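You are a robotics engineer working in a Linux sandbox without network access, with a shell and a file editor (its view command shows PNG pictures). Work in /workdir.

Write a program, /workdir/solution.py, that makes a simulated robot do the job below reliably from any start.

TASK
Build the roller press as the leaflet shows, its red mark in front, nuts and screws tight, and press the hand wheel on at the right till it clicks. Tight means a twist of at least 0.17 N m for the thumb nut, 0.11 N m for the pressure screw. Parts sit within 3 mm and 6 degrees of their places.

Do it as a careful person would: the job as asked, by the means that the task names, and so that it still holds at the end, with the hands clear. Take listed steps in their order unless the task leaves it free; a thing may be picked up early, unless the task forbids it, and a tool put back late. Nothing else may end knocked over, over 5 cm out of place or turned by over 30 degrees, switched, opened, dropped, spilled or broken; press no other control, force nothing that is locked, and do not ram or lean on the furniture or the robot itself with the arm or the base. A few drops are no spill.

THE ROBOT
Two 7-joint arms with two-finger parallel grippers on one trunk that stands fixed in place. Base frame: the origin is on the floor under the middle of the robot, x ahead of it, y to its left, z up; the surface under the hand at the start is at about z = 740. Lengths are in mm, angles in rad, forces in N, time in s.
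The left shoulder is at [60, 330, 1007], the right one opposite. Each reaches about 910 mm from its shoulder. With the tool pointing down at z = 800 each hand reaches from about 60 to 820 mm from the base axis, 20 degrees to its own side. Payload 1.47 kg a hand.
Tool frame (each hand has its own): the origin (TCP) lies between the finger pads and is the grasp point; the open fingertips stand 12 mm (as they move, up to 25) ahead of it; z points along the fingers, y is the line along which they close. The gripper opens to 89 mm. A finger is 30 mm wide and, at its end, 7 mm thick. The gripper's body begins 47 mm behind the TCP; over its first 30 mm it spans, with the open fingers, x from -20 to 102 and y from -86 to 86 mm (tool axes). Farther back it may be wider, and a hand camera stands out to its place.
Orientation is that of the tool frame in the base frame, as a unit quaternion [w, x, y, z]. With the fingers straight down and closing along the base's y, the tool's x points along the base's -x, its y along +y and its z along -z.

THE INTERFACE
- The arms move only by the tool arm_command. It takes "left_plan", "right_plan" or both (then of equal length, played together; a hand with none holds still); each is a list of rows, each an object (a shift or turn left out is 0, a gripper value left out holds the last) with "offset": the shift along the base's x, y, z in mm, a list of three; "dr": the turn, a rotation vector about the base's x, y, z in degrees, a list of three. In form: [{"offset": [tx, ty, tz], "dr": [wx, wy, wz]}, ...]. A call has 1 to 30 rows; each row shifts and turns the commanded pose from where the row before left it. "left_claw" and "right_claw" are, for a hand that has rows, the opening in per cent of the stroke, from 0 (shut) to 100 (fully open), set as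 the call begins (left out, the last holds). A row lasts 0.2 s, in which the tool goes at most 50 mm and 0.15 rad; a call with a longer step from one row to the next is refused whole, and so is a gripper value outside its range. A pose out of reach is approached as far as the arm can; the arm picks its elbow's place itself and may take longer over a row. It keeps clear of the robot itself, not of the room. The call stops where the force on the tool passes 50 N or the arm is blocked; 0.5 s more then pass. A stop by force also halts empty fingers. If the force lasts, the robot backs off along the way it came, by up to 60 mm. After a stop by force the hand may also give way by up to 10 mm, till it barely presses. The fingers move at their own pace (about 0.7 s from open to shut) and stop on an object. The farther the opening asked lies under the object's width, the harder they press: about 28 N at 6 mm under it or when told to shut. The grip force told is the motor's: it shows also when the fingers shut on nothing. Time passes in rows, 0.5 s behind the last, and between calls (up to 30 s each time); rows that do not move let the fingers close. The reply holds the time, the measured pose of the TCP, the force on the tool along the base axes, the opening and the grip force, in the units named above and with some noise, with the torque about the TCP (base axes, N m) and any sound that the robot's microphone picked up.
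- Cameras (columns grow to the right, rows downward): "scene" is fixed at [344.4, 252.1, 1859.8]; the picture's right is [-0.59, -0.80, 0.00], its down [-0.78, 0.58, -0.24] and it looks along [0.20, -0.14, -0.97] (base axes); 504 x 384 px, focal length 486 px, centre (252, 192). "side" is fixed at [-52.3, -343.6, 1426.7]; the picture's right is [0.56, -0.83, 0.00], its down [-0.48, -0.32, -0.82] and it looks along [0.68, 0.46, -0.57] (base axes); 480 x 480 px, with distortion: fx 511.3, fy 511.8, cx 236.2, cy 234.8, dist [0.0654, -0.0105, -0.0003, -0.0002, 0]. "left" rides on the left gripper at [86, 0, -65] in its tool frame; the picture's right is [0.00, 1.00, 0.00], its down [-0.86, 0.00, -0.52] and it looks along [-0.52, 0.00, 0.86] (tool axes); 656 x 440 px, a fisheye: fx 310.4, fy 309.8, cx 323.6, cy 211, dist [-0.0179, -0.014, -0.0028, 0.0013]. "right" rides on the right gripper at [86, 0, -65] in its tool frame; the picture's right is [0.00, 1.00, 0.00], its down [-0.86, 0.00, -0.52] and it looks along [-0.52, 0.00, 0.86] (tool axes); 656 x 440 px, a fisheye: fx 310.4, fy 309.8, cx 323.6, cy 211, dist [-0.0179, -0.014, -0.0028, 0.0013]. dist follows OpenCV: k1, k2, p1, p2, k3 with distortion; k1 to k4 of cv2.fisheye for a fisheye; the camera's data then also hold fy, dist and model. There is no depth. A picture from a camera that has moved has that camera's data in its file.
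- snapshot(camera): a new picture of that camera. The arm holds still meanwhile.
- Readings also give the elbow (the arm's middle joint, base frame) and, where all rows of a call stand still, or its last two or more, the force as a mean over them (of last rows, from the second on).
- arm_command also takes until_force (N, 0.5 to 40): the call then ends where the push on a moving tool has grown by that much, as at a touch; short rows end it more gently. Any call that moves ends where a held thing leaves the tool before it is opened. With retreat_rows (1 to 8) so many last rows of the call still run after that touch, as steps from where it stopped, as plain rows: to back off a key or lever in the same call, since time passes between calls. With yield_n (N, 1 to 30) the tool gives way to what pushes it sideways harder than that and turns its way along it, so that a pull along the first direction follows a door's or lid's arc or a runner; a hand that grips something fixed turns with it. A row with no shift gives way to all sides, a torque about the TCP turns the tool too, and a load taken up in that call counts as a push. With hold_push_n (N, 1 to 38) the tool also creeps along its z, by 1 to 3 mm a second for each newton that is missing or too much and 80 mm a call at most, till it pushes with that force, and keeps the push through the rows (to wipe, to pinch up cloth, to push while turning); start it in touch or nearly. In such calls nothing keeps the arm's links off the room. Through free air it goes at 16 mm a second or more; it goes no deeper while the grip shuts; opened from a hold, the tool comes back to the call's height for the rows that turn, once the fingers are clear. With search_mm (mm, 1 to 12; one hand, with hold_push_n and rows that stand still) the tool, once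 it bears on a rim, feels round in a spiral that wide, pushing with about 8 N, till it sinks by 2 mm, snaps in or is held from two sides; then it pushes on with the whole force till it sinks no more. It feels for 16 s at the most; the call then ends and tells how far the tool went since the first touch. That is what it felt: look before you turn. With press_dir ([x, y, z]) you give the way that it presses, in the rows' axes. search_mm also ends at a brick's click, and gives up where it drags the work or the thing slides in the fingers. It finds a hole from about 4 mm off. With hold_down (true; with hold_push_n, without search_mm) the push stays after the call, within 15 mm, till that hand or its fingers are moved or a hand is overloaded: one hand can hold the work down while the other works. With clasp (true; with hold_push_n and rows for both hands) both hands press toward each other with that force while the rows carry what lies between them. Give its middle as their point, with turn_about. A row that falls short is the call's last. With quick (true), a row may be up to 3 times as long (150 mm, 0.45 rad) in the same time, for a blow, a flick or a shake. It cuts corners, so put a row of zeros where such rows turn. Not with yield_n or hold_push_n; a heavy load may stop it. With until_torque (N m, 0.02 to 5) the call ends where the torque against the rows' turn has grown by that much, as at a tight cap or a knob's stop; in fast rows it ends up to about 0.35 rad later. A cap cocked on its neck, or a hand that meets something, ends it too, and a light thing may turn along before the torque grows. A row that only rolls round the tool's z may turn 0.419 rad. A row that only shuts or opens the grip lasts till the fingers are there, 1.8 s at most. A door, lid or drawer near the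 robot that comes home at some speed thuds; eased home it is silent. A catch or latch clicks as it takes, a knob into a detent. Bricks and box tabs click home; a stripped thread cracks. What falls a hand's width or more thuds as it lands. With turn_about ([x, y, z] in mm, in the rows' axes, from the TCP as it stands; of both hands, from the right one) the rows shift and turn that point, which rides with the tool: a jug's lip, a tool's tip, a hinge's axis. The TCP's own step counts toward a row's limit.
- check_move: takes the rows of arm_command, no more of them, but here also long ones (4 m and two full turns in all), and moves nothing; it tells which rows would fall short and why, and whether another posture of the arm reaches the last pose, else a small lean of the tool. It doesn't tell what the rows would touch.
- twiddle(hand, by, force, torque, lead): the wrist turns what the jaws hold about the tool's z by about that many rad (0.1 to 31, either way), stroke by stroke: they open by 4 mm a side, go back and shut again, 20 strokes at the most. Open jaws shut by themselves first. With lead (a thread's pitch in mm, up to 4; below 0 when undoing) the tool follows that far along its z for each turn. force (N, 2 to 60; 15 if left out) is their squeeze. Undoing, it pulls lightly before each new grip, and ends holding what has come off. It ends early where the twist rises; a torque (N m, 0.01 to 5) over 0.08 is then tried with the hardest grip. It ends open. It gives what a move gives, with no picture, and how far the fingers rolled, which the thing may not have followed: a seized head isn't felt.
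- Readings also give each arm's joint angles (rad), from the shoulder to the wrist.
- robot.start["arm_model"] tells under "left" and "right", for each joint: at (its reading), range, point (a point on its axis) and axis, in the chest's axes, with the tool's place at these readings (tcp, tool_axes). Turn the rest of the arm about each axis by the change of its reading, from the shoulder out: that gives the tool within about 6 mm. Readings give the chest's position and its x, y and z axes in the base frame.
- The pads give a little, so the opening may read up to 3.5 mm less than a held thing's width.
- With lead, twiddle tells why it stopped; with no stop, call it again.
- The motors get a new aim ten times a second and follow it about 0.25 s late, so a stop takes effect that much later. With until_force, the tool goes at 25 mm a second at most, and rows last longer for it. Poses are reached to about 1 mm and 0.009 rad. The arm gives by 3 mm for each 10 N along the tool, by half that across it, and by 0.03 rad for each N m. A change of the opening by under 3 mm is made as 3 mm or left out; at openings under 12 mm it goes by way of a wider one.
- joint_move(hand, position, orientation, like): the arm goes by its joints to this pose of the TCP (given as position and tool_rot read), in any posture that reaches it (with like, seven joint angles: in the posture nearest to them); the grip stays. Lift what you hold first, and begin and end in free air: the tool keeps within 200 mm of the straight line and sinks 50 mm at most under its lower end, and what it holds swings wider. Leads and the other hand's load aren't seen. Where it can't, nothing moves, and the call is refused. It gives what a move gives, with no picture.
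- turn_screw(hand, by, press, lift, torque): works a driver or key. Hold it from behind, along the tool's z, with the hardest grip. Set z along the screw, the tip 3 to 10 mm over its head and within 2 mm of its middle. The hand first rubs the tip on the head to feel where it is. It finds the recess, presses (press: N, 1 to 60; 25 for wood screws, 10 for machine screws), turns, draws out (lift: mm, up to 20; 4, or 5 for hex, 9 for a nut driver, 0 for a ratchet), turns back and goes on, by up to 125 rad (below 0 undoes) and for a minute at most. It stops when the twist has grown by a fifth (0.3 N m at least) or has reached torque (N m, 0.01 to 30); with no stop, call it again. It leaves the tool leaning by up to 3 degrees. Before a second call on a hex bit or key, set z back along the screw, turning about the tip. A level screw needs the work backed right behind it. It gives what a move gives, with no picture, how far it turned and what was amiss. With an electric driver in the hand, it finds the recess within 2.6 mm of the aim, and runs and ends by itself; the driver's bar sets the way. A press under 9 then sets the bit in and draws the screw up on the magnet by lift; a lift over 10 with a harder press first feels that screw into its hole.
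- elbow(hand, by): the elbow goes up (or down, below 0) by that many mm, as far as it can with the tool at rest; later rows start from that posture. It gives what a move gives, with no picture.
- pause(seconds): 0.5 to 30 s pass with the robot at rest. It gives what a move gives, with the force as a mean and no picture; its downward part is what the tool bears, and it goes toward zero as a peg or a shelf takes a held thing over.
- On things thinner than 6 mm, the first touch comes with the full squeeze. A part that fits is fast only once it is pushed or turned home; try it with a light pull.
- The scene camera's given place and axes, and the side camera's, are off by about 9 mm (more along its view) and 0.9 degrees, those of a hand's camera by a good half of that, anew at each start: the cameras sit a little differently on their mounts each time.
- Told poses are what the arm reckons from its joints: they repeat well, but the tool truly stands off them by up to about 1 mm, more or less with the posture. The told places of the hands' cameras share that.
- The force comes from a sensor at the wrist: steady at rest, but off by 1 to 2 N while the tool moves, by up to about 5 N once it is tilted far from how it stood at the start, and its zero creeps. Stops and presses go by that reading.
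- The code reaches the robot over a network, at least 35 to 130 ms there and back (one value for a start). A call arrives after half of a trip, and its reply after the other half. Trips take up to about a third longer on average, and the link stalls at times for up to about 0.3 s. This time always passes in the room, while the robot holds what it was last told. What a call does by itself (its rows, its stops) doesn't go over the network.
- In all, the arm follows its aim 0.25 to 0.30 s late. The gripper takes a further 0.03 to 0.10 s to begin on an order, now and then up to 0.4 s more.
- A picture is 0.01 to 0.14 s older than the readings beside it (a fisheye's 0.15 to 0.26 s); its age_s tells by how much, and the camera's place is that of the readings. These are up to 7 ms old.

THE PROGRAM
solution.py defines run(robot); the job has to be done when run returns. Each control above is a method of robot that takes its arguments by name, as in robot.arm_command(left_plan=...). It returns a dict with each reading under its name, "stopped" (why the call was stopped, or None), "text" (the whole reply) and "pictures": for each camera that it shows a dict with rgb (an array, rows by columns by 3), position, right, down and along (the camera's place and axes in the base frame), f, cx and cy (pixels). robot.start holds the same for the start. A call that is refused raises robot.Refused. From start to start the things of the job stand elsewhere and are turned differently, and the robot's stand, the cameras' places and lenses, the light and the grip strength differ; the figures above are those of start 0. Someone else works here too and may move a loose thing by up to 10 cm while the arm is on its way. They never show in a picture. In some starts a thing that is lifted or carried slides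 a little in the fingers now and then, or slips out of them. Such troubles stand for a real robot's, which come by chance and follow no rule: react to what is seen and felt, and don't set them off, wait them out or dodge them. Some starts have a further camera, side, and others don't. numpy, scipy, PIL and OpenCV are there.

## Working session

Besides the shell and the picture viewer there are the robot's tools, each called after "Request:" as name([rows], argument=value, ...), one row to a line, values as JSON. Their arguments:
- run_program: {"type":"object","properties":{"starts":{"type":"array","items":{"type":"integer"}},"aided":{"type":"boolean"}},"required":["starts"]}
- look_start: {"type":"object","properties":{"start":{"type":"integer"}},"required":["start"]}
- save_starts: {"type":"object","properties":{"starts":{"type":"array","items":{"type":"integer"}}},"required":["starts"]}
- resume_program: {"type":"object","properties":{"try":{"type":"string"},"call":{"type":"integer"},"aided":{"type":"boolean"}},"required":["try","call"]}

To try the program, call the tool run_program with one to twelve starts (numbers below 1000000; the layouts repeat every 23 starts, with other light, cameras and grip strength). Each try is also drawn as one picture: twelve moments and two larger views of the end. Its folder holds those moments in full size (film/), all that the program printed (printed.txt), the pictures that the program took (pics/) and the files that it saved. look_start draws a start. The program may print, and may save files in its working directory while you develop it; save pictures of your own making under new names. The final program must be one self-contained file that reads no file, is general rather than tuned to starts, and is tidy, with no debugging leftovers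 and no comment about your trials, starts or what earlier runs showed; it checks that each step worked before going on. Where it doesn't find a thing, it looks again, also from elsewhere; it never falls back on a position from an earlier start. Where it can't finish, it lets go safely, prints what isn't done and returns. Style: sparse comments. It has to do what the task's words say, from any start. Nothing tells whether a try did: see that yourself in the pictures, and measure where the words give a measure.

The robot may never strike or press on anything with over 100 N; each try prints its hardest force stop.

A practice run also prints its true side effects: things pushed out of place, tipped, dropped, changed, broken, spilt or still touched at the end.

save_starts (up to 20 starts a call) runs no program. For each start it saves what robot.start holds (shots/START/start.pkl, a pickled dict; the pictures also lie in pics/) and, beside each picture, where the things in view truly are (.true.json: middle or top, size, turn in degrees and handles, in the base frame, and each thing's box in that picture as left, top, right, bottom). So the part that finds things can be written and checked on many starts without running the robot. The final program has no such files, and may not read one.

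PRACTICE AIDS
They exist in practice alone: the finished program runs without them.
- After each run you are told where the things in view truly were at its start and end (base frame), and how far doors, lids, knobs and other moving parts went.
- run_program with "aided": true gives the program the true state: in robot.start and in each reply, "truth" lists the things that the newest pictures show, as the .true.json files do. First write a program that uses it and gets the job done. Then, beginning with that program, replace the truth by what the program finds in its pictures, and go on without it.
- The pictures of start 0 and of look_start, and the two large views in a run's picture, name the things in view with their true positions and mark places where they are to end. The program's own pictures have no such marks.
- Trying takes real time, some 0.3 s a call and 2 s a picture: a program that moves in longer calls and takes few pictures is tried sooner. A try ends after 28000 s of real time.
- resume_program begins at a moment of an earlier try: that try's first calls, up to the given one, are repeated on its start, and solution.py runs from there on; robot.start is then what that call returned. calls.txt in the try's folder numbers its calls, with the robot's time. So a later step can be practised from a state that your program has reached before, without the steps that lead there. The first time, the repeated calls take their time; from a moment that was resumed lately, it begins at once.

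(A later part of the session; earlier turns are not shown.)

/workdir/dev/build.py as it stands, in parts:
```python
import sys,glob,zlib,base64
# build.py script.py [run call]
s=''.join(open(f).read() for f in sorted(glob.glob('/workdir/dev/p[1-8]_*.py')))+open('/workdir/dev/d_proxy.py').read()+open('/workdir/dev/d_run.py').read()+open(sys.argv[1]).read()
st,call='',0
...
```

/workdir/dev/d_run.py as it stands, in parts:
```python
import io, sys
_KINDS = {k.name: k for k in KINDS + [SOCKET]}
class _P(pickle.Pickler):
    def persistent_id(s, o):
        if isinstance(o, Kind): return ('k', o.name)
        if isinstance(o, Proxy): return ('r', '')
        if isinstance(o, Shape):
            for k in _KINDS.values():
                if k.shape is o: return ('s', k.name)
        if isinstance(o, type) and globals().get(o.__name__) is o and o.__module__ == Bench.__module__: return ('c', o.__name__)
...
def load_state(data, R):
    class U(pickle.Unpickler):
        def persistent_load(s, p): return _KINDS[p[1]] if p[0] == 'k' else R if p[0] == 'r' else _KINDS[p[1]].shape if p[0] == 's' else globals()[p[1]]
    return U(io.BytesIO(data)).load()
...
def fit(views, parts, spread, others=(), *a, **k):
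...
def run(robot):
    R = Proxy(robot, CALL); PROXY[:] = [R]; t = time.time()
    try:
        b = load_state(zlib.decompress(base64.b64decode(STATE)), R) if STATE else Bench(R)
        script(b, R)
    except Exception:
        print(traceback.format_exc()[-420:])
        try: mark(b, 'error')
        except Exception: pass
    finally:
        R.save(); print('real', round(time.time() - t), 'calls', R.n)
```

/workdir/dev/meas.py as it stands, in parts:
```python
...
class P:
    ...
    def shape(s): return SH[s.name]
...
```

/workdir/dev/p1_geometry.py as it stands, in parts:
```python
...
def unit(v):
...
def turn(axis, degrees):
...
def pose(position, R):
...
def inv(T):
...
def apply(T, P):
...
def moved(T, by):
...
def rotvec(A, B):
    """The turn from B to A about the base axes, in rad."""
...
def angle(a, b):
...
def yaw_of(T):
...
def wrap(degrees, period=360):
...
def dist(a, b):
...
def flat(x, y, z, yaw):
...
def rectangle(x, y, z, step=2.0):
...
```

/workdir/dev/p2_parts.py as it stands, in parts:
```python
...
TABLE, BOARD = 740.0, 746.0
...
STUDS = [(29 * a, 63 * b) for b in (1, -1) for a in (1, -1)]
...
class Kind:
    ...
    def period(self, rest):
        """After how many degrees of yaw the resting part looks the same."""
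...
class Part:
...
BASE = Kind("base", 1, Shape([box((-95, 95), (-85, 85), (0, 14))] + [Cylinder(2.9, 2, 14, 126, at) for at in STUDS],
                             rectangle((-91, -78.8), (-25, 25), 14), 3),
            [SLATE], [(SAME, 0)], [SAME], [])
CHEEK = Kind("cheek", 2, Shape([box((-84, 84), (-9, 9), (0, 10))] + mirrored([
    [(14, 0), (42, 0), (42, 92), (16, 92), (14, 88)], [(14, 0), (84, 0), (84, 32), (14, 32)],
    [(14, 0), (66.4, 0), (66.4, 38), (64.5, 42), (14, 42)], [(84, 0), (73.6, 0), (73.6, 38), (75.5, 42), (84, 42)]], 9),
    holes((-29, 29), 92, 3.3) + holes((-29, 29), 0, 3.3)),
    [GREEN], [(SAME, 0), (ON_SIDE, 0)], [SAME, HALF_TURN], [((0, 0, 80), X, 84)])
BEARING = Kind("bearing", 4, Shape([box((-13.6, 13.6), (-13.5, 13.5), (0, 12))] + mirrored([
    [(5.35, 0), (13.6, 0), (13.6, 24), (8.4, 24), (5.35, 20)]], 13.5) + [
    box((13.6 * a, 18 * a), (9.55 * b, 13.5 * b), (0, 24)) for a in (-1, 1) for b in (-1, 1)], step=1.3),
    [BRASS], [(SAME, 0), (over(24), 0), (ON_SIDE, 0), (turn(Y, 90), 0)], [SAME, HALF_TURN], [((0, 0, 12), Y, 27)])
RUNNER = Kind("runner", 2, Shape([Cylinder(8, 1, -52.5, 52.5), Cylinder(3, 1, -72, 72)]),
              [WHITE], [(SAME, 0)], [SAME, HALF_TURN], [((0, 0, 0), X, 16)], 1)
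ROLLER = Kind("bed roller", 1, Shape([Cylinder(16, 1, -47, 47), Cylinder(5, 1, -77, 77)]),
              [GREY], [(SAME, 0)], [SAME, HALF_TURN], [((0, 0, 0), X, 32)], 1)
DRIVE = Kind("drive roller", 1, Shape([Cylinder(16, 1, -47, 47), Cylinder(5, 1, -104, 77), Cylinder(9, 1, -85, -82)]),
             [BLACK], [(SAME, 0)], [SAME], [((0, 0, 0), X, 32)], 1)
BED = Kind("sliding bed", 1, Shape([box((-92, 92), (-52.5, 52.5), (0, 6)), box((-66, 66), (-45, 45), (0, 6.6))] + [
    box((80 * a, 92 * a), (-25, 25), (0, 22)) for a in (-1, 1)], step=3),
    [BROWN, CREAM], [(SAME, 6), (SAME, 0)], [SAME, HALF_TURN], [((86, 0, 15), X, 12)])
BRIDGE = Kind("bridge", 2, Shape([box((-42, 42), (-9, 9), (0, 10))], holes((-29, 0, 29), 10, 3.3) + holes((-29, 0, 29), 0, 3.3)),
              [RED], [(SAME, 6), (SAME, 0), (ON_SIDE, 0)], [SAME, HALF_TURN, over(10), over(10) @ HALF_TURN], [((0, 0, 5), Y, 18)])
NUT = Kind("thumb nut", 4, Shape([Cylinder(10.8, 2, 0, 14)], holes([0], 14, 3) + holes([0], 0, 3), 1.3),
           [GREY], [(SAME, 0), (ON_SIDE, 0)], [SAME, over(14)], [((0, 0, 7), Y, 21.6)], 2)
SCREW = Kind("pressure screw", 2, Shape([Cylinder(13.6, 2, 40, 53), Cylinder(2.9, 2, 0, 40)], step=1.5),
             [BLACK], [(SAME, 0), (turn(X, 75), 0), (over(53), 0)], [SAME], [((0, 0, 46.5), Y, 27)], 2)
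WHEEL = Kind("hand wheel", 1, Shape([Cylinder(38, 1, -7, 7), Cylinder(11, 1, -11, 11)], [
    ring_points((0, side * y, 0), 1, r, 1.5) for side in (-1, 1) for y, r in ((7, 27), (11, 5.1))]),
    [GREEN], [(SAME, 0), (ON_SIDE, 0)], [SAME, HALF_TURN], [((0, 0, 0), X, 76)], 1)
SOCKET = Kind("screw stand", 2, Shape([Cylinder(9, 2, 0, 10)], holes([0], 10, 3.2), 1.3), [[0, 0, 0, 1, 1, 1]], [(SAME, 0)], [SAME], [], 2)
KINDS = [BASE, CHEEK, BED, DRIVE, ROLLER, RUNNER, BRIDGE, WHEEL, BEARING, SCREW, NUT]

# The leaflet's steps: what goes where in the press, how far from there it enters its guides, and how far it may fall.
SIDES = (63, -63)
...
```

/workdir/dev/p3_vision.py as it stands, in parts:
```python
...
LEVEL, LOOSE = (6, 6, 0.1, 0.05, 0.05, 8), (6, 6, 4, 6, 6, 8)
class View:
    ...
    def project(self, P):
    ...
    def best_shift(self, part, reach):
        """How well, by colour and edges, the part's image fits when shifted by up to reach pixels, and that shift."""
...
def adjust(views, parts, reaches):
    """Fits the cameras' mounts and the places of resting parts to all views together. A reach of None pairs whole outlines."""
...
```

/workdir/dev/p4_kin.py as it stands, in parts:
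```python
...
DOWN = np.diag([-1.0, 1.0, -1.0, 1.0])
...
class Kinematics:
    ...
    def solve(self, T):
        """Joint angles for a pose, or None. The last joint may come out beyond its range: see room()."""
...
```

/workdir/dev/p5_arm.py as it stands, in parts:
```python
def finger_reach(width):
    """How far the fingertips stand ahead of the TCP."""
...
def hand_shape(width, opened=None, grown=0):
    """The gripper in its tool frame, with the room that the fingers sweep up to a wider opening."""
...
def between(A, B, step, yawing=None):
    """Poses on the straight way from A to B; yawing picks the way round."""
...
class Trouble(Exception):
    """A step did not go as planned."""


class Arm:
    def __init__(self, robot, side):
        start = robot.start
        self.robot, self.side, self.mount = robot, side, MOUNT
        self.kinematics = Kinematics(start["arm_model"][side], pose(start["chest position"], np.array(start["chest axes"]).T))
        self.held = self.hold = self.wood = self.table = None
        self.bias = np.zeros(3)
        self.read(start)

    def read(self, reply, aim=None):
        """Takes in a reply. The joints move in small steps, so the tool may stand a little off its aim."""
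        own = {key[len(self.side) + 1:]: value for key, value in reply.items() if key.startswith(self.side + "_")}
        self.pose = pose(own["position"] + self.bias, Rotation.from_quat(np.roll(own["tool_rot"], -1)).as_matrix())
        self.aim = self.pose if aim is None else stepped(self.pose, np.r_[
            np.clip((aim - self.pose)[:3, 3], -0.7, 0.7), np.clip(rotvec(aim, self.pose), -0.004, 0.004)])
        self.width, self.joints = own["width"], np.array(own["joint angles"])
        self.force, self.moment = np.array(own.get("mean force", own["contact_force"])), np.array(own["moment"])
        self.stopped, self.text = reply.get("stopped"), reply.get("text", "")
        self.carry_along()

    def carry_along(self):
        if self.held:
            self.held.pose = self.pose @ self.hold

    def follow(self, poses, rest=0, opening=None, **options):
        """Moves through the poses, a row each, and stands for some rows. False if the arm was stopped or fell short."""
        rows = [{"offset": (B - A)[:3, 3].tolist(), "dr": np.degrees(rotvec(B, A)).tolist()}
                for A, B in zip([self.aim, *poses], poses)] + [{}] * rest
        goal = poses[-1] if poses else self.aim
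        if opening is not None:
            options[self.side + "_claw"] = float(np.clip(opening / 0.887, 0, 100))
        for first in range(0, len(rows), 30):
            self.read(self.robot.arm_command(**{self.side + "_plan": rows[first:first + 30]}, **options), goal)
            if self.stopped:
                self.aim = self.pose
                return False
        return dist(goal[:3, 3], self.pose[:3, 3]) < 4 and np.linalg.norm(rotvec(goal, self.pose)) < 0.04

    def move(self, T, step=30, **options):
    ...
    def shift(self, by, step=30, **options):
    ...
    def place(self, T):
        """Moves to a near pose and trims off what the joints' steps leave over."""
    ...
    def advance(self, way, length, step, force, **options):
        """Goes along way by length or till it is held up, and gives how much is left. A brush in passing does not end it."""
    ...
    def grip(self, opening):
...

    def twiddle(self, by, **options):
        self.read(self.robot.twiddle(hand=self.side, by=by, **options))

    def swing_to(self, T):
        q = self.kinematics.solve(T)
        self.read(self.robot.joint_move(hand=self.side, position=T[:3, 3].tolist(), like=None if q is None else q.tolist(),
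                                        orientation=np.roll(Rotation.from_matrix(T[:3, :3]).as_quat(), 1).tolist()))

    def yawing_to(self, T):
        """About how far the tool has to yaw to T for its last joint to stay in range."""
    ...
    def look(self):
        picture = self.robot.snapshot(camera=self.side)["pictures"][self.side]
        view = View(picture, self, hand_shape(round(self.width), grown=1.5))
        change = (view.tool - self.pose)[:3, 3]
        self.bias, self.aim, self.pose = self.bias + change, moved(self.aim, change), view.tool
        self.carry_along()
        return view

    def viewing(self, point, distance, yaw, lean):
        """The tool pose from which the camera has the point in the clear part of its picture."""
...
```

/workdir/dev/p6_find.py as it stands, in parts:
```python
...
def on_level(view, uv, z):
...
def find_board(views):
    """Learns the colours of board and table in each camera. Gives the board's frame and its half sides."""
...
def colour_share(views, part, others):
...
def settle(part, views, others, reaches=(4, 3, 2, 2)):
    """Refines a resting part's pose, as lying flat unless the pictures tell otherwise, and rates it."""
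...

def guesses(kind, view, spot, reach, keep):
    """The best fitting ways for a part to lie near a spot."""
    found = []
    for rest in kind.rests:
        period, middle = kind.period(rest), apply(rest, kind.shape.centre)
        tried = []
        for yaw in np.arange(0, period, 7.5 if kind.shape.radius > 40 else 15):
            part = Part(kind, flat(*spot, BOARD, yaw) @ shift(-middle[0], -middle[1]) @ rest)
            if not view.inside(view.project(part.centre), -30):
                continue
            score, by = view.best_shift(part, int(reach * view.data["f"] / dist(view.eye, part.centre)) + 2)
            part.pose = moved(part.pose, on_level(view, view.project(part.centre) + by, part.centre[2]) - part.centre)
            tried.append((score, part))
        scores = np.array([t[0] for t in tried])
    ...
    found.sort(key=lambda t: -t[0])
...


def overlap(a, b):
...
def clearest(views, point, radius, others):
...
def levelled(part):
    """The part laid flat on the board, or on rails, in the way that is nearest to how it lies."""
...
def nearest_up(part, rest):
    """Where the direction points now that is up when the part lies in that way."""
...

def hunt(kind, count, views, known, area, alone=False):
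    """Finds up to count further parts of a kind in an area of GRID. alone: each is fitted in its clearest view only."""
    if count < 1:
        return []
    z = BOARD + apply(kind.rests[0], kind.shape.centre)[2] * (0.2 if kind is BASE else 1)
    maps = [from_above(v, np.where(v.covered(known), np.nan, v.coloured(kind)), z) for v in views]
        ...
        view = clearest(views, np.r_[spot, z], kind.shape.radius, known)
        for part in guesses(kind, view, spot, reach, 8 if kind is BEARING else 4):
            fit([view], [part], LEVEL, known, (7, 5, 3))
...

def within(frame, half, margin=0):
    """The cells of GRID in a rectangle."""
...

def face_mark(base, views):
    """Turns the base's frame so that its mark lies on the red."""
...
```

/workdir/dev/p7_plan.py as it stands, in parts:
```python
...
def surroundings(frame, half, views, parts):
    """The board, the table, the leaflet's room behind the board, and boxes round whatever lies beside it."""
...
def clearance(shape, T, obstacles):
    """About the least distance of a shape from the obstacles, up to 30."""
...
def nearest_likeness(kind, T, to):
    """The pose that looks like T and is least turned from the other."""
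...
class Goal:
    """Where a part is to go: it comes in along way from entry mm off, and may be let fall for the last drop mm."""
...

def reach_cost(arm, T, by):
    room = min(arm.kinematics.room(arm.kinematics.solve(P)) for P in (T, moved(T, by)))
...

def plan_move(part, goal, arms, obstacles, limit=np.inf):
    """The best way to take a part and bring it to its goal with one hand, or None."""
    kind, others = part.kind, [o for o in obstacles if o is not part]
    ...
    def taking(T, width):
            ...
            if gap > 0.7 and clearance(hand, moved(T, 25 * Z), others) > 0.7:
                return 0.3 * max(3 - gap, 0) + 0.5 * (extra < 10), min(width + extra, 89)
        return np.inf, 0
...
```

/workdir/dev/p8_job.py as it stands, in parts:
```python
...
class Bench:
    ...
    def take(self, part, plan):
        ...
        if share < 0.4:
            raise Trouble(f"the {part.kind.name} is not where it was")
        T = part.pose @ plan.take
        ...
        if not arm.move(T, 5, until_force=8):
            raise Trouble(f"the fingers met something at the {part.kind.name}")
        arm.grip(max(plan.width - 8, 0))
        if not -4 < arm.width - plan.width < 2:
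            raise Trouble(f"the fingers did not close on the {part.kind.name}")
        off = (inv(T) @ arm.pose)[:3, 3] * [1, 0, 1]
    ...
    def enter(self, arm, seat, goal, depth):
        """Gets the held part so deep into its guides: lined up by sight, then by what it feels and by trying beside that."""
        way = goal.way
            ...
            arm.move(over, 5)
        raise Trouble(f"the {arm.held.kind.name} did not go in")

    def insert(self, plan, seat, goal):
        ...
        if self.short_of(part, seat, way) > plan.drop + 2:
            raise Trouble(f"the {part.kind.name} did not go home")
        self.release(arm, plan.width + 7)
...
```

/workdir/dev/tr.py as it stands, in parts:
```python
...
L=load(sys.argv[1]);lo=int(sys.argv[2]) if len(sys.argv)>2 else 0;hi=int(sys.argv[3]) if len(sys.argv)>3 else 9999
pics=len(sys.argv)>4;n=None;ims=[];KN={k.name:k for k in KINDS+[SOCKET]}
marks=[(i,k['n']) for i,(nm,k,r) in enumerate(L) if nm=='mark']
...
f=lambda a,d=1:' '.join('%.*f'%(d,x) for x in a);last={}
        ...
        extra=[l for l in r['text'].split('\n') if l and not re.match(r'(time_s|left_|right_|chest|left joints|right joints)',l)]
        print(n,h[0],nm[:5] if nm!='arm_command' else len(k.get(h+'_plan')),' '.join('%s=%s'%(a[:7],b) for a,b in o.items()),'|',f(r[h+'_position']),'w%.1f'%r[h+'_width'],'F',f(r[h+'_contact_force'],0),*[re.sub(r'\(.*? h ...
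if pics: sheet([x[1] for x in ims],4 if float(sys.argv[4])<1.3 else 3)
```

```bash
cd /workdir/dev; mkdir -p old/v1; cp p*.py old/v1/; python - <<'E'
import re
def sub(f,a,b):
    s=open(f).read(); assert s.count(a)==1,(f,a,s.count(a)); open(f,'w').write(s.replace(a,b))
# parts
s=open('p2_parts.py').read(); i=s.index("# The leaflet's steps")
s=s[:i]+'''IN_A_STAND = (BED, BRIDGE, SCREW)


@dataclasses.dataclass(eq=False)
class Step:
    """A part's seat in the press. It meets its guides entry mm before the seat and may slide down the last drop mm
    by itself; the last fasten mm are screwed or pressed."""
    kind: Kind
    seat: np.ndarray
    entry: float
    drop: float = 0.0
    fasten: float = 0.0
    way: tuple = (0, 0, -1)


SIDES, SHAFT = (63, -63), 79.6
FRAME = [*[Step(CHEEK, shift(0, y, 14), 112) for y in SIDES[::-1]],
         *[Step(BEARING, shift(0, y, 24), 82, drop=22) for y in SIDES],
         *[Step(RUNNER, shift(x, 0, 49), 13) for x in (70, -70)],
         Step(ROLLER, shift(0, 0, 41), 12),
         Step(BED, shift(0, 0, 57), 49),
         Step(DRIVE, shift(0, 0, SHAFT), 31),
         *[Step(BEARING, shift(0, y, 72.6) @ over(24), 33.4, drop=14) for y in SIDES],
         *[Step(BRIDGE, shift(0, y, 106), 20) for y in SIDES]]
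NUTS = [Step(NUT, shift(x, y, 116), 10, fasten=6.3) for x, y in STUDS]
SCREWS = [Step(SCREW, shift(0, y, 96.6), 19.4, fasten=6.9) for y in SIDES]
HAND_WHEEL = Step(WHEEL, shift(0, -96, SHAFT), 19, fasten=1.5, way=(0, 1, 0))
'''
open('p2_parts.py','w').write(s)
# arm
sub('p5_arm.py','''        self.held = self.hold = self.wood = self.table = None
''','''        self.held = self.hold = self.held_width = self.taken_from = self.wood = self.table = None
''')
sub('p5_arm.py','''        self.stopped, self.text = reply.get("stopped"), reply.get("text", "")
        self.carry_along()
''','''        self.stopped, self.text = reply.get("stopped"), reply.get("text", "")
        self.carry_along()
        if self.held and self.width < self.held_width - 4:
            part, self.held, self.aim = self.held, None, self.pose
            raise Trouble(f"the {part.kind.name} slipped out of the fingers", part)

    def call(self, control, **arguments):
        try:
            return getattr(self.robot, control)(**arguments)
        except self.robot.Refused as refusal:
            raise Trouble(f"{control} was refused: {refusal}")
''')
sub('p5_arm.py','''    """A step did not go as planned."""
''','''    """A step did not go as planned. lost: a part whose place is no longer known."""

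    def __init__(self, what, lost=None):
        super().__init__(what)
        self.lost = lost
''')
sub('p5_arm.py','self.robot.arm_command(**{','self.call("arm_command", **{')
sub('p5_arm.py','self.robot.twiddle(hand','self.call("twiddle", hand')
sub('p5_arm.py','''self.robot.joint_move(hand=self.side, position=T[:3, 3].tolist(), like=None if q is None else q.tolist(),
                                        orientation=np.roll(Rotation.from_matrix(T[:3, :3]).as_quat(), 1).tolist()))''',
'''self.call("joint_move", hand=self.side, position=T[:3, 3].tolist(), **({} if q is None else {"like": q.tolist()}),
                            orientation=np.roll(Rotation.from_matrix(T[:3, :3]).as_quat(), 1).tolist()))''')
sub('p5_arm.py','self.robot.snapshot(camera=self.side)','self.call("snapshot", camera=self.side)')
sub('p5_arm.py','''    def twiddle(self''','''    def ease(self):
        """Gives way to what pushes the tool, until it barely presses."""
        for _ in range(8):
            self.aim = self.pose
            if np.linalg.norm(self.force) < 4.5:
                return
            self.shift(self.force / 3, rest=2)

    def twiddle(self''')
# find
sub('p6_find.py','def guesses(kind, view, spot, reach, keep):','def guesses(kind, view, spot, reach, keep, level=BOARD):')
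sub('p6_find.py','flat(*spot, BOARD, yaw) @ shift(-middle[0], -middle[1]) @ rest)','lying(kind, rest, spot, yaw, level))')
sub('p6_find.py','''        period, middle = kind.period(rest), apply(rest, kind.shape.centre)
        tried = []
        for yaw in np.arange(0, period,''','''        tried = []
        for yaw in np.arange(0, kind.period(rest),''')
sub('p6_find.py','def guesses(','''def lying(kind, rest, spot, yaw, level=BOARD):
    return flat(*spot, level, yaw) @ shift(*-apply(rest, kind.shape.centre)[:2]) @ rest


def guesses(''')
sub('p6_find.py','area, alone=False):','area, alone=False, level=BOARD):')
sub('p6_find.py','z = BOARD + apply(kind.rests[0]','z = level + apply(kind.rests[0]')
sub('p6_find.py','8 if kind is BEARING else 4):','8 if kind is BEARING else 4, level):')
sub('p6_find.py','def within(','''def find_stands(screws, views, known):
    """The little stands of the screws: under those that stand, and near those that lie."""
    stands = []
    for screw in screws:
        if screw.pose[2, 2] > 0.9:
            stands.append(Part(STAND, shift(*screw.pose[:2, 3], BOARD)))
            continue
        found = []
        for spot in screw.centre[:2] + list(itertools.product(range(-60, 61, 20), repeat=2)):
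            view = clearest(views, np.r_[spot, BOARD + 10], 9, known)
            for stand in guesses(STAND, view, spot, 12, 1):
                share, _ = fit(views, [stand], LEVEL, known, (4, 3, 2, 2))
                if share > 0.35 and not any(overlap(stand, p) for p in known if p is not screw):
                    found.append((share, stand))
        stands += [max(found, key=lambda f: f[0])[1]] if found else []
    return stands


def follow_up(view, parts, spread, others, reach):
    """Fits parts that may lie up to about reach pixels from where they are expected."""
    first = [p.pose for p in parts]
    share, _ = fit([view], parts, spread, others)
    if share < 0.6:
        trials = [Part(p.kind, T) for p, T in zip(parts, first)]
        centre = trials[0].centre
        by = on_level(view, view.project(centre) + view.best_shift(trials[0], reach)[1], centre[2]) - centre
        for trial in trials:
            trial.pose = moved(trial.pose, by)
        other_share, _ = fit([view], trials, spread, [o for o in others if o not in parts])
        if other_share > share + 0.05:
            share = other_share
            for part, trial in zip(parts, trials):
                part.pose = trial.pose
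    return share


def within(''')
sub('p2_parts.py','SOCKET = Kind','STAND = Kind')
# plan
sub('p7_plan.py','def plan_move(part, goal, arms, obstacles, limit=np.inf):\n    """The best way to take a part and bring it to its goal with one hand, or None."""',
 'def plan_move(part, goal, arms, obstacles, limit, shunned=()):\n    """The best way to take a part and bring it to its goal with one hand, or None. shunned: grasps that have failed."""')
sub('p7_plan.py','''                return 0.3 * max(3 - gap, 0) + 0.5 * (extra < 10), min(width + extra, 89)''',
'''                failures = sum(dist(S[:3, 3], T[:3, 3]) < 5 and angle(S[:3, 2], T[:3, 2]) < 20 for S in shunned)
                return 0.3 * max(3 - gap, 0) + 0.5 * (extra < 10) + 2 * failures, min(width + extra, 89)''')
open('p7_plan.py','a').write('''

def slide_path(base, goal, obstacles):
    """Poses in which the base slides to its goal, keeping as far from the obstacles as it can; and that distance."""
    origin, taken = goal[:2, 3] - 400, np.zeros((800, 800), np.uint8)
    for part in obstacles:
        for hull in np.split((apply(part.pose, part.shape.skin)[:, :2] - origin).astype(np.int32), part.shape.cuts):
            cv2.fillConvexPoly(taken, cv2.convexHull(hull), 1)
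    free = ndimage.distance_transform_edt(taken.T == 0)
    rim = np.vstack([e[0] for e in rectangle((-95, 95), (-85, 85), 0, 6)] + [BASE.shape.corners[:4]])
    cells = np.stack(np.meshgrid(*[np.arange(-220.0, 221, 4)] * 2, indexing="ij"), -1) + goal[:2, 3]
    away = np.linalg.norm(cells - goal[:2, 3], axis=2)
    start = np.unravel_index(np.linalg.norm(cells - base.pose[:2, 3], axis=2).argmin(), away.shape)
    moves = np.array(list(itertools.product((-1, 0, 1), repeat=2)))

    @functools.lru_cache(None)
    def gaps(yaw):
        at = np.round(cells[:, :, None] + apply(turn(Z, yaw), rim)[:, :2] - origin).astype(int)
        return free[at[..., 0], at[..., 1]].min(2)

    first, ways = yaw_of(base.pose), []
    least = wrap(yaw_of(goal) - first)
    for turning in [least] + [least - 360 * np.sign(least)] * (abs(least) > 150):
        yaws = [first] * (int(away[start] / 4) + 8) + list(first + np.linspace(0, turning, int(abs(turning) / 2) + 2))
        yaws += yaws[-1:] * 12
        cost, came = np.full(away.shape, 1e9), []
        cost[start] = 0
        for yaw in yaws:
            options = np.array([np.roll(cost, move, (0, 1)) + 0.02 * np.linalg.norm(move) for move in moves])
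            came.append(options.argmin(0))
            cost = options.min(0) + 5 * np.exp(-gaps(yaw) / 4) + 0.0003 * away
        at, path = np.unravel_index(away.argmin(), away.shape), []
        for yaw, choice in zip(yaws[::-1], came[::-1]):
            path.insert(0, [*cells[at], yaw, gaps(yaw)[at]])
            at = tuple(at - moves[choice[at]])
        ways.append((cost.flat[away.argmin()], np.array(path)))
    path = min(ways, key=lambda w: w[0])[1]
    return [flat(x, y, base.pose[2, 3], yaw) for x, y, yaw in ndimage.uniform_filter1d(path[:, :3], 3, 0)[1::2]], path[8:, 3].min()
''')
E
rm p8_job.py
cat > p8_bench.py <<'E'


# ---------------------------------------------------------------- keeping track of the table

SURVEY = {"left": [((630, 470), 330, 200, 20), ((630, 150), 330, 165, 22), ((600, 130), 290, 50, 5), ((600, 380), 290, 280, 5),
                   ((560, 480), 300, 110, 15)],
          "right": [((630, -250), 320, 170, 20), ((630, -40), 320, 200, 22), ((600, -130), 280, 310, 5), ((600, -200), 280, 80, 5)]}
PARKED = {"left": flat(400, 480, 1020, 200) @ DOWN, "right": flat(400, -480, 1020, 160) @ DOWN}


class Bench:
    """The two arms, and what is known of the things before them."""

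    def __init__(self, robot):
        self.arms = [Arm(robot, side) for side in ("left", "right")]
        self.parts, self.fixed, self.base, self.busy = [], [], None, None
        self.board = self.half = None

    def others(self, *parts):
        return [p for p in self.parts if p not in parts]

    def loose(self, kind):
        return [p for p in self.parts if p.kind is kind and p.seat is None]

    def missing(self, kind):
        return kind.count - sum(p.kind is kind for p in self.parts)

    def press(self):
        return [self.base] + [p for p in self.parts if p.seat is not None]

    def room(self, arm, T, opening=None):
        obstacles = self.others(arm.held) + self.fixed
        gap = clearance(hand_shape(round(arm.width), opening and round(opening)), T, obstacles)
        return min(gap, clearance(arm.held.shape, T @ arm.hold, obstacles)) if arm.held else gap

    def travel(self, arm, T, opening=None, alone=True):
        """Brings the tool to T: up, across as low as is safe, and down. The other arm makes way, unless it is to stay."""
        if alone and self.busy not in (None, arm):
            self.travel(self.busy, PARKED[self.busy.side], alone=False)
        self.busy = arm
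        step, yawing, kinematics = 30 if arm.held else 45, arm.yawing_to(T), arm.kinematics

        def raised(P, z):
            P = moved(P, Z * max(z - P[2, 3], 0))
            for _ in range(25):
                q = kinematics.solve(P)
                if q is not None and q[3] > 0.66:
                    break
                P = moved(P, 6 * unit((kinematics.shoulder - P[:3, 3]) * [1, 1, 0]))
            return P

        for z in np.arange(min(arm.aim[2, 3], T[2, 3], 1090), 1100, 15):
            A, B = raised(arm.aim, z), raised(T, z)
            across = between(A, B, step, yawing)
            if all(self.room(arm, P, opening) > 18 for P in [A, *across]):
                break
        if opening is not None and abs(opening - arm.width) > 2 and self.room(arm, arm.aim, opening) < 18:
            arm.move(A)
        if not arm.follow(between(arm.aim, A, 30) + [A] + across + [B] + between(B, T, 25), 1, opening):
            if arm.stopped:
                raise Trouble(f"the {arm.side} arm was stopped on its way: {arm.stopped}")
            arm.swing_to(B)
            if not arm.move(T, rest=1):
                raise Trouble(f"the {arm.side} arm did not get where it was sent")

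    def park(self):
        for arm in sorted(self.arms, key=lambda a: a is not self.busy):
            self.travel(arm, PARKED[arm.side], alone=False)
        self.busy = None

    def overview(self, aside=0):
        views = []
        for arm in self.arms:
            for (x, y), distance, yaw, lean in SURVEY[arm.side]:
                self.travel(arm, arm.viewing(np.array([x - aside, y, BOARD]), distance, yaw + aside / 2, lean), 89)
                views.append(arm.look())
        return views

    def look_around(self, point, distance=250):
        """Views of a place from up to three sides."""
        def poses(arm):
            found = {}
            for yaw, more, lean in itertools.product(range(0, 360, 20), (0, 40, 80), (10, 25)):
                T = arm.viewing(np.asarray(point), distance + more, yaw, lean)
                if yaw not in found and arm.kinematics.room(arm.kinematics.solve(T)) > 0.2 and self.room(arm, T, 89) > 22:
                    found[yaw] = T
            return found

        arm, found = max(((arm, poses(arm)) for arm in self.arms), key=lambda o: len(o[1]) + 2 * (o[0] is self.busy))
        yaws = max(itertools.combinations(found, min(3, len(found))),
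                   key=lambda c: min([abs(wrap(a - b)) for a, b in itertools.combinations(c, 2)], default=0))
        views = []
        for T in sorted((found[yaw] for yaw in yaws), key=lambda T: arm.kinematics.solve(T)[6]):
            self.travel(arm, T, 89)
            views.append(arm.look())
        return views

    def survey(self):
        """Looks over the table, learns how the cameras sit, and finds the parts."""
        for arm in self.arms[::-1]:
            arm.swing_to(PARKED[arm.side])
        self.parts, self.fixed, views, large = [], [], self.overview(), []
        area = within(*find_board(views), -4)
        for kind in (BASE, CHEEK, DRIVE, ROLLER, RUNNER):
            large += hunt(kind, kind.count, views, large, area, alone=True)
        adjust(views, large, (None, 5, 3, 3, 2))
        self.board, self.half = find_board(views)
        for margin, kind in itertools.product((-4, 40), KINDS):
            self.parts += hunt(kind, self.missing(kind), views, self.parts, within(self.board, self.half, margin))
        adjust(views, self.parts, (4, 3, 2, 2))
        for part in self.parts:
            part.pose, part.level = levelled(part), True
            settle(part, views, self.parts)
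        if self.missing(BASE):
            raise Trouble("the base was not found")
        self.base = self.loose(BASE)[0]
        face_mark(self.base, views)
        self.fixed = surroundings(self.board, self.half, views, self.parts) + find_stands(self.loose(SCREW), views, self.parts)

    def find_press(self, views, without=None):
        press = [p for p in self.press() if p is not without]
        share, count = fit(views, press, (3, 3, 0.4, 0.1, 0.1, 2), self.parts, expected=levelled(self.base))
        self.move_press(self.base.pose)
        return share, count

    def move_press(self, T):
        self.base.pose = T
        for part in self.press()[1:]:
            part.pose = T @ part.seat

    def update(self, views, sure):
        """Forgets the loose parts that the views show to be gone, and seeks all that are missing."""
        area, before = within(self.board, self.half, 110), self.base.pose
        share, count = self.find_press(views)
        if count < 400 or share < 0.4:
            self.move_press(before)
        if count >= 400 and share < 0.4:
            for base in hunt(BASE, 1, views, self.others(*self.press()), area):
                face_mark(base, views)
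                self.move_press(base.pose)
                if self.find_press(views)[0] < share + 0.1:
                    self.move_press(before)
        for part in self.others(*self.press()):
            trial = Part(part.kind, part.pose)
            share, count = fit(views, [trial], LEVEL, self.others(part), (4, 3, 2, 2))
            if count > 3 * part.shape.radius:
                if share * min(1, 0.2 + 1.3 * colour_share(views, trial, self.others(part))) < 0.3:
                    self.parts.remove(part)
        on_press = within(self.base.pose, (95, 85), 10)
        levels = [(BOARD, area), (TABLE, area & ~within(self.board, self.half, -10)), (BOARD + 14, on_press), (BOARD + 63.6, on_press)]
        for kind in KINDS[1:]:
            found = [p for level, cells in levels for p in hunt(kind, self.missing(kind), views, self.parts, cells, level=level)]
            for part in sorted(found, key=lambda p: -p.quality):
                if self.missing(kind) and part.quality > sure and not any(overlap(part, p) for p in self.parts):
                    self.parts.append(part)

    def search(self, kind):
        """Looks over the whole table for a part that is missing."""
        for aside in (0, 50, -30):
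            self.update(self.overview(aside), 0.4)
            if self.loose(kind):
                return
        raise Trouble(f"no {kind.name} was found")
E
cat > p9_job.py <<'E'


# ---------------------------------------------------------------- the work

def backed(T, by):
    return T @ shift(z=-by)


class Job(Bench):
    """Handles the parts. Each step raises Trouble where a check fails, and is then begun anew."""

    def __init__(self, robot):
        super().__init__(robot)
        self.placed, self.vacated, self.shunned = {}, [], []

    def persist(self, action, *arguments):
        trouble = None
        for _ in range(8):
            try:
                if trouble and self.base:
                    self.recover(trouble)
                return action(*arguments)
            except Trouble as new:
                print(f"{new}: looking again")
                if new.lost in self.parts:
                    self.parts.remove(new.lost)
                trouble = new
        raise trouble

    def recover(self, trouble):
        """Frees the hands and takes a new look at the place of the trouble."""
        where = trouble.lost.centre if trouble.lost else (self.busy or self.arms[0]).pose[:3, 3]
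        self.free_hands()
        self.update(self.look_around([*where[:2], BOARD + 20]), 0.5)

    def free_hands(self):
        for arm in sorted(self.arms, key=lambda a: a is not self.busy):
            arm.aim = arm.pose
            arm.follow([], 4)
            arm.ease()
            if arm.held:
                self.put_down(arm, arm.taken_from)
            elif self.room(arm, arm.pose) < 10:
                arm.move(backed(arm.aim, 25), 10)

    # ------------------------------------------------------------ taking and putting down

    def take(self, part, plan):
        arm = plan.arm
        self.travel(arm, moved(backed(part.pose @ plan.take, 25), 15 * Z), plan.opening)
        if follow_up(arm.look(), [part], (4, 4, 0.3, 0.1, 0.1, 5), self.parts, 24) < 0.4:
            self.shunned.append(part.pose @ plan.take)
            raise Trouble(f"the {part.kind.name} is not where it was", part)
        T = part.pose @ plan.take
        arm.move(backed(T, 25))
        if arm.advance(T[:3, 2], (T - arm.pose)[:3, 3] @ T[:3, 2], 5, 8) > 2.5:
            self.shunned.append(T)
            raise Trouble(f"the fingers met something at the {part.kind.name}", part)
        arm.grip(max(plan.width - 8, 0))
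        if not -4 < arm.width - plan.width < 2:
            arm.grip(plan.opening)
            self.shunned.append(T)
            raise Trouble(f"the fingers did not close on the {part.kind.name}", part)
        if part.kind in (CHEEK, BEARING, NUT) and part.level:
            self.vacated.append(part.centre[:2])
        off = (inv(T) @ arm.pose)[:3, 3] * [1, 0, 1]
        arm.held, arm.hold, arm.held_width, arm.taken_from = part, inv(plan.take @ shift(*off)), arm.width, part.pose
        if not arm.shift(25 * Z, 8) and arm.stopped:
            raise Trouble(f"the {part.kind.name} was not lifted: {arm.stopped}")

    def find_held(self, arm, view):
        """Sees how the part sits in the fingers, where it may have slid or swung."""
        part, others, first = arm.held, self.others(arm.held), arm.held.pose
        best, seen = fit([view], [part], (0.4, 0.15, 0.2, 0.5, 0.7, 0.5), others, (5, 3, 2, 2), axes=arm.pose)
        if best < 0.7:
            best += 0.1
            pads = arm.pose @ shift(z=finger_reach(arm.width) - 10)
            for down, degrees in itertools.product((0, 3, 6, 10), (0, -6, 6, -14, 14, -25, 25)):
                trial = Part(part.kind, moved(pads @ turn(Y, degrees) @ inv(pads) @ first, -down * Z))
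                share, count = fit([view], [trial], (1.5, 0.15, 1.5, 0.5, 4, 0.5), others, (6, 4, 3, 2), axes=arm.pose)
                score = share * min(1, 1.2 * count / max(seen, 1)) - 0.003 * down - 0.001 * abs(degrees)
                if score > best:
                    best, part.pose = score, trial.pose
        arm.hold = inv(arm.pose) @ part.pose

    def put_down(self, arm, T):
        part = arm.held
        for _ in range(2):
            T = nearest_likeness(part.kind, T, T if part.kind.round_axis is None else self.spun_like(arm, T))
            self.travel(arm, moved(T @ inv(arm.hold), 22 * Z))
            self.find_held(arm, arm.look())
        arm.place(moved(nearest_likeness(part.kind, T, part.pose) @ inv(arm.hold), 14 * Z))
        arm.advance(-Z, 22, 2.5, 4)
        self.release(arm)
        part.pose = pose([*part.pose[:2, 3], T[2, 3]], part.pose)

    def release(self, arm):
        arm.ease()
        arm.held = None
        arm.grip(arm.held_width + 7)
        arm.move(backed(arm.aim, 28), 10, rest=1)

    def relay(self, parts, goal):
        """Puts a part down anew, where and how it can best be taken to its goal."""
        best, obstacles = (np.inf,), self.parts + self.fixed
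        for part in parts:
            kind, others = part.kind, [o for o in obstacles if o is not part]
            spots = [s for s in self.vacated if clearance(STAND.shape, shift(*s, BOARD + 35), self.others(part)) > 20]
            spots = sorted(spots, key=lambda s: dist(s, (part.centre + goal.pose[:3, 3])[:2] / 2))[:4]
            for spot, rest in itertools.product(spots, kind.rests[kind in IN_A_STAND:]):
                for yaw in np.arange(0, kind.period(rest), 45):
                    there = Part(kind, lying(kind, rest, spot, yaw))
                    if best[0] < 6 or clearance(kind.shape, there.pose, self.others(part)) < 10:
                        continue
                    onward = plan_move(there, goal, self.arms, others, min(10, best[0]))
                    cost = onward.cost if onward else 20 + tipping(there, goal) / 10
                    if onward or tipping(there, goal) < tipping(part, goal) - 30:
                        plan = plan_move(part, Goal(there.pose, lean=62), self.arms, obstacles, min(16, best[0] - cost), self.shunned)
                        best = (cost + plan.cost, part, plan) if plan else best
        if len(best) == 1:
            raise Trouble(f"no way was found to take the {parts[0].kind.name}")
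        _, part, plan = best
        self.take(part, plan)
        self.put_down(plan.arm, plan.leave @ inv(plan.take))
        self.update(self.look_around(part.centre), 0.5)

    # ------------------------------------------------------------ fitting parts in

    def sight(self, arm, seat):
        """Looks at the held part and at the press, and gives the tool's pose with the part in its seat."""
        view = arm.look()
        self.find_held(arm, view)
        before = self.base.pose
        share, count = self.find_press([view])
        if share < 0.35 and count > 300:
            self.move_press(before)
            raise Trouble("the press is not where it was")
        return nearest_likeness(arm.held.kind, self.base.pose @ seat, arm.held.pose) @ inv(arm.hold)

    def line_up(self, arm, seat, back):
        for _ in range(3):
            T = moved(self.sight(arm, seat), back)
            close = np.linalg.norm(np.cross((T - arm.pose)[:3, 3], unit(back))) < 2.5 and np.linalg.norm(rotvec(T, arm.pose)) < 0.03
            arm.place(T)
            if close:
                return

    def short_of(self, part, seat, way):
        return float((apply(self.base.pose @ seat, part.shape.centre) - part.centre) @ way)

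    def enter(self, arm, seat, goal, depth):
        """Gets the held part so deep into its guides: lined up by sight, then by what it feels and by trying beside that."""
        way = goal.way
        for radius in (0.9, 1.4, 2.0):
            self.line_up(arm, seat, -way * (goal.entry + 3))
            arm.follow([], 2)
            over, free, end = arm.pose, arm.force, arm.pose[:3, 3] @ way + 3 + depth
            beside = [apply(turn(way, a), radius * unit(np.cross(way, self.base.pose[:3, 0]))) for a in (0, 180, 90, 270, 45, 225, 135, 315)]
            for _ in range(12):
                if arm.advance(way, end - arm.pose[:3, 3] @ way, 1, 4) < 0.6:
                    return
                arm.shift(1.5 * way, rest=2)
                push = arm.force - free
                aside = push - way * (push @ way)
                if -push @ way < 2:
                    continue
                arm.shift(-2.5 * way)
                if np.linalg.norm(aside) > 1.5:
                    arm.shift(aside / 7 + 0.4 * unit(aside))
                elif beside:
                    arm.place(moved(over, beside.pop(0) + way * ((arm.pose - over)[:3, 3] @ way)))
            arm.move(over, 5)
        raise Trouble(f"the {arm.held.kind.name} did not go in")

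    def insert(self, plan, seat, goal):
        arm, part, way = plan.arm, plan.arm.held, goal.way
        T = moved(plan.leave, -way * (goal.entry + 12))
        self.travel(arm, moved(T, Z * max(BOARD + 138 - apply(T @ arm.hold, part.shape.corners)[:, 2].min(), 0)))
        T = self.sight(arm, seat)
        hand = hand_shape(round(arm.width))
        if clearance(hand, moved(T, -way * plan.drop), self.others(part)) < -1 or reach_cost(arm, T, -way * goal.entry) == np.inf:
            raise Trouble(f"the {part.kind.name} has slid too far in the fingers")
        arm.move(moved(T, -way * (goal.entry + 12)), 20, rest=1)
        for _ in range(3):
            self.enter(arm, seat, goal, np.clip(goal.entry - 4, 2.5, 7))
            if self.short_of(part, seat, way) > max(plan.drop, 3) + 1:
                arm.advance(way, self.short_of(part, seat, way) - max(plan.drop, 3), 5, 8, yield_n=3)
            if not plan.drop:
                arm.advance(way, 6, 1.5, 5)
            arm.aim = arm.pose
            short = self.short_of(part, seat, way)
            if short < plan.drop + 2.2:
                return self.release(arm)
            arm.shift(-way * (goal.entry + 6 - short), 8, rest=1)
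        raise Trouble(f"the {part.kind.name} did not go home")

    def inspect(self, part, views):
        """How a part in the press is seen to stand, and how well."""
        found = []
        for lift in (0, 5, 10, 15, 20):
            trial = Part(part.kind, moved(part.pose, lift * Z))
            share, count = fit(views, [trial], (1, 1, 1, 1.5, 1.5, 1.5), self.others(part), (5, 3, 2, 2))
            found.append((share - 0.1 * (lift > 0), count, trial))
        return max(found, key=lambda f: f[0])

    def confirm(self, arm, part):
        """Makes sure by sight that a part has come to rest in its seat."""
        for look in (lambda: [arm.look()], lambda: self.look_around(part.centre, 190)):
            views = look()
            self.find_press(views, without=part)
            share, count, seen = self.inspect(part, views)
            if share > 0.3 and dist(seen.centre, part.centre) < 2.5:
                return
        part.seat, part.pose, part.level = None, seen.pose, False
        raise Trouble(f"the {part.kind.name} is not in its seat", part if share < 0.3 else None)

    def fit_in(self, step):
        seat = moved(step.seat, -step.fasten * np.array(step.way))
        for _ in range(4):
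            if not self.loose(step.kind):
                self.search(step.kind)
            goal = Goal(self.base.pose @ seat, step.entry - step.fasten, step.drop, self.base.pose[:3, :3] @ step.way)
            parts = [p for p in self.loose(step.kind) if np.all(abs(apply(inv(self.base.pose), p.centre)[:2]) < (95, 85))]
            parts, best = parts or self.loose(step.kind), None
            for part in parts:
                plan = plan_move(part, goal, self.arms, self.parts + self.fixed, best[1].cost if best else 10, self.shunned)
                best = (part, plan) if plan else best
            if best:
                part, plan = best
                self.take(part, plan)
                self.insert(plan, seat, goal)
                part.seat, part.pose = seat, self.base.pose @ seat
                self.confirm(plan.arm, part)
                self.placed[step] = part
                return
            self.relay(parts, goal)
        raise Trouble(f"the {step.kind.name} could not be laid the right way")

    # ------------------------------------------------------------ the base

    def square_base(self):
        """Slides the base, by two of its studs, to the board's middle with its mark in front."""
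        holds = [shift(0, y, 110) @ turn(Z, a) @ DOWN for y in SIDES for a in (90, 270)]
        for _ in range(10):
            if abs(wrap(yaw_of(self.base.pose) - yaw_of(self.board))) < 4 and dist(self.base.pose[:2, 3], self.board[:2, 3]) < 30:
                return
            path, _ = slide_path(self.base, self.board, self.others(self.base))
            path = [T for T in path if abs(wrap(yaw_of(T) - yaw_of(self.base.pose))) < 50]

            def reached(arm, G):
                return len(list(itertools.takewhile(lambda T: arm.kinematics.room(arm.kinematics.solve(T @ G)) > 0.15, path)))

            arm, G = max(itertools.product(self.arms, holds), key=lambda o: (reached(*o), -abs(o[0].pose[1, 3] - (path[0] @ o[1])[1, 3])))
            self.travel(arm, moved(self.base.pose @ G, 55 * Z), 82)
            if follow_up(arm.look(), [self.base], (4, 4, 0.3, 0.1, 0.1, 3), self.parts, 24) < 0.4:
                raise Trouble("the base is not where it was")
            arm.move(moved(self.base.pose @ G, 42 * Z))
            if arm.advance(-Z, 42, 5, 8) > 3:
                raise Trouble("the fingers met a stud")
            arm.grip(52)
            hold = inv(self.base.pose) @ arm.pose
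            arm.follow([T @ hold for T in path[:reached(arm, G)]], 2)
            arm.grip(82)
            self.base.pose = arm.pose @ inv(hold)
            self.base.pose = levelled(self.base)
            arm.shift(60 * Z, 15, rest=1)
            self.update(self.look_around(self.base.pose[:3, 3], 290), 0.5)
        raise Trouble("the base did not turn")

    # ------------------------------------------------------------ nuts, screws and wheel

    def straddle(self, part, height, yaws):
        """Sets open fingers upright round a nut's or screw's head, with the TCP at a height over its foot."""
        def at(yaw):
            return self.base.pose @ shift(*part.seat[:3, 3] + height * Z) @ turn(Z, yaw) @ DOWN

        def cost(arm, yaw):
            q = arm.kinematics.solve(moved(at(yaw), 30 * Z))
            return np.inf if arm.kinematics.room(q) < 0.08 else abs(q[6]) / 4 + 10 * max(1 - q[3], 0) + 0.5 * (arm is not self.busy)

        arm, yaw = min(itertools.product(self.arms, yaws), key=lambda o: cost(*o))
        self.travel(arm, moved(at(yaw), 30 * Z), part.kind.pinches[0][2] + 12)
        self.find_press([arm.look()], without=part)
        arm.place(moved(at(yaw), 16 * Z))
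        if arm.advance(-Z, (arm.pose - at(yaw))[2, 3], 4, 6) > 2:
            raise Trouble(f"the fingers met something at the {part.kind.name}")
        return arm

    def screw_down(self, step):
        part = self.placed[step]
        arm = self.straddle(part, 28 if step.kind is NUT else 66, range(0, 360, 30))
        start = arm.pose[2, 3]
        for _ in range(6):
            arm.twiddle(31, lead=1, torque=0.25, force=30)
            if arm.stopped or start - arm.pose[2, 3] > step.fasten + 2:
                break
        part.seat, part.pose = step.seat, self.base.pose @ step.seat
        arm.ease()
        arm.shift(30 * Z, 10, rest=1)

    def wring(self, step):
        """Tightens a nut further with the fingertips pressing the bridge down, and gives the twist that it then bears."""
        arm = self.straddle(self.placed[step], 27.5, (120, 300))
        top, twists = arm.pose, []
        for pushing in (True, True, False):
            arm.move(top)
            arm.follow([], 2)
            free = arm.moment[2]
            arm.grip(0)
            if pushing:
                arm.follow([top @ turn(Z, a) for a in range(3, 61, 3)], hold_push_n=7)
                arm.ease()
            else:
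                for _ in range(6):
                    arm.follow([arm.aim @ turn(Z, 2), arm.aim @ turn(Z, 4)])
                    twists.append(arm.moment[2] - free)
            arm.grip(34)
        arm.shift(30 * Z, 10, rest=1)
        return float(np.mean(twists[1:]))

    def touch(self, arm, point, way):
        """Brings shut fingertips, from above and outside, against a point of an upright face of the press."""
        def at(lean, side):
            z = -Z * np.cos(np.radians(lean)) + way * np.sin(np.radians(lean))
            x = side * unit(np.cross(way, Z))
            R = np.array([x, np.cross(z, x), z]).T
            return pose(apply(self.base.pose, point) - R @ [0, 7 * np.sign(R[:, 1] @ way), finger_reach(0)], R)

        def cost(lean, side):
            gap = clearance(hand_shape(0), moved(at(lean, side), -4 * way), self.parts + self.fixed)
            return reach_cost(arm, at(lean, side), 60 * Z - 20 * way) + abs(lean - 55) / 20 + 2 * max(3 - gap, 0)

        how = min(itertools.product((45, 50, 55, 60, 65), (1, -1)), key=lambda o: cost(*o))
        self.travel(arm, moved(at(*how), -25 * way), 0, alone=False)
        self.find_press([arm.look()])
        arm.place(moved(at(*how), -8 * way))
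        if arm.advance(way, 16, 1.5, 3) < 1:
            raise Trouble("the fingertips did not meet the shaft's end")

    def press_wheel(self):
        """Squeezes wheel and shaft between both hands until the wheel snaps on."""
        (left, right), way = self.arms, self.base.pose[:3, 1]
        self.touch(right, (0, -108.5, SHAFT), way)
        self.touch(left, (0, 77, SHAFT), -way)
        heard = False
        for force in (12, 20, 26, 32, 38, 38):
            reply = left.call("arm_command", left_plan=[{}] * 8, right_plan=[{}] * 8, clasp=True, hold_push_n=force)
            for arm in self.arms:
                arm.read(reply)
            heard = any(word in reply["text"] for word in ("snap", "click"))
            if heard:
                break
        for arm in (right, left):
            arm.ease()
        for arm, side in ((right, -1), (left, 1)):
            arm.shift(25 * side * way, 10)
        self.park()
        if not heard:
            raise Trouble("the wheel did not click")
        part = self.placed[HAND_WHEEL]
        part.seat = HAND_WHEEL.seat
E
python - <<'E'
def sub(f,a,b):
    s=open(f).read(); assert s.count(a)==1,(f,a,s.count(a)); open(f,'w').write(s.replace(a,b))
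sub('p9_job.py','''        for _ in range(2):
            T = nearest_likeness(part.kind, T, T if part.kind.round_axis is None else self.spun_like(arm, T))
            self.travel(arm, moved(T @ inv(arm.hold), 22 * Z))
            self.find_held(arm, arm.look())
        arm.place(moved(nearest_likeness(part.kind, T, part.pose) @ inv(arm.hold), 14 * Z))
''','''        self.travel(arm, moved(T @ inv(arm.hold), 30 * Z))
        self.find_held(arm, arm.look())
        arm.place(moved(nearest_likeness(part.kind, T, part.pose) @ inv(arm.hold), 16 * Z))
''')
sub('p7_plan.py','def reach_cost(','''def tipping(part, goal):
    """By how many degrees a part has to be tipped to stand as at its goal."""
    return angle(nearest_up(part, goal.pose), Z)


def reach_cost(''')
sub('build.py','p[1-8]_','p[1-9]_')
sub('d_run.py','KINDS + [SOCKET]','KINDS + [STAND]')
sub('tr.py','KINDS+[SOCKET]','KINDS+[STAND]')
sub('d_run.py','else Bench(R)','else Job(R)')
sub('d_run.py',"        if isinstance(o, Proxy): return ('r', '')\n","        if isinstance(o, Proxy): return ('r', '')\n        if isinstance(o, Step): return ('t', ALL.index(o))\n")
sub('d_run.py',"return _KINDS[p[1]] if p[0] == 'k' else","return ALL[p[1]] if p[0] == 't' else _KINDS[p[1]] if p[0] == 'k' else")
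sub('d_run.py',"class _P(","ALL = [*FRAME, *NUTS, *SCREWS, HAND_WHEEL]\nclass _P(")
E
cat t6.py | head -40
```

```text
from dv import *
t=time.time();print([(k.name,len(grips(k))) for k in KINDS],time.time()-t)
for run in [RUNS[int(i)] for i in sys.argv[1]]:
    A,V=survey(run);lay=pickle.load(open('lay%s.pkl'%run[9:],'rb'));B,half=lay[-2:];half=np.array([165,435])
    P=[Part([k for k in KINDS if k.name==n][0],T) for n,T in lay[:-2]];base=P[0]
    find_board(V);adjust(V,[p for p in P if p.kind in(BASE,CHEEK,DRIVE,ROLLER,BRIDGE)],[None,5,3,2]);S=surroundings(B,half,V,P);print([(s.shape.lo[:2].round().tolist(),s.shape.hi[:2].round().tolist()) for s in S[3:]])
    if abs(yaw_of(base.pose))>15: base.pose=B
    o=[]
    for kind,seat,entry,drop in STEPS:
        t=time.time();g=Goal(base.pose@seat,entry,drop)
        if kind is WHEEL: g.way=base.pose[:3,1];g.lean=70
        if kind in(NUT,SCREW): g.pose=moved(g.pose,entry*Z);g.entry=0
        best=None;free=[p for p in P if p.kind is kind and p.seat is None];bp=free[0]
        for p in free:
            r=plan_move(p,g,list(A.values()),P+S,best.cost if best else 14)
            if r: best,bp=r,p
        if best: o.append('%s %s c%.1f %d/%d d%d %.0fs'%(kind.name[:7],best.arm.side[0],best.cost,angle((bp.pose@best.take)[:3,2],-Z),angle(best.leave[:3,2],-Z),best.drop,time.time()-t))
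        else: o.append('%s NONE %.0fs'%(kind.name[:7],time.time()-t))
        bp.seat=seat;bp.pose=base.pose@seat
    print(run,' | '.join(o),flush=True)
```

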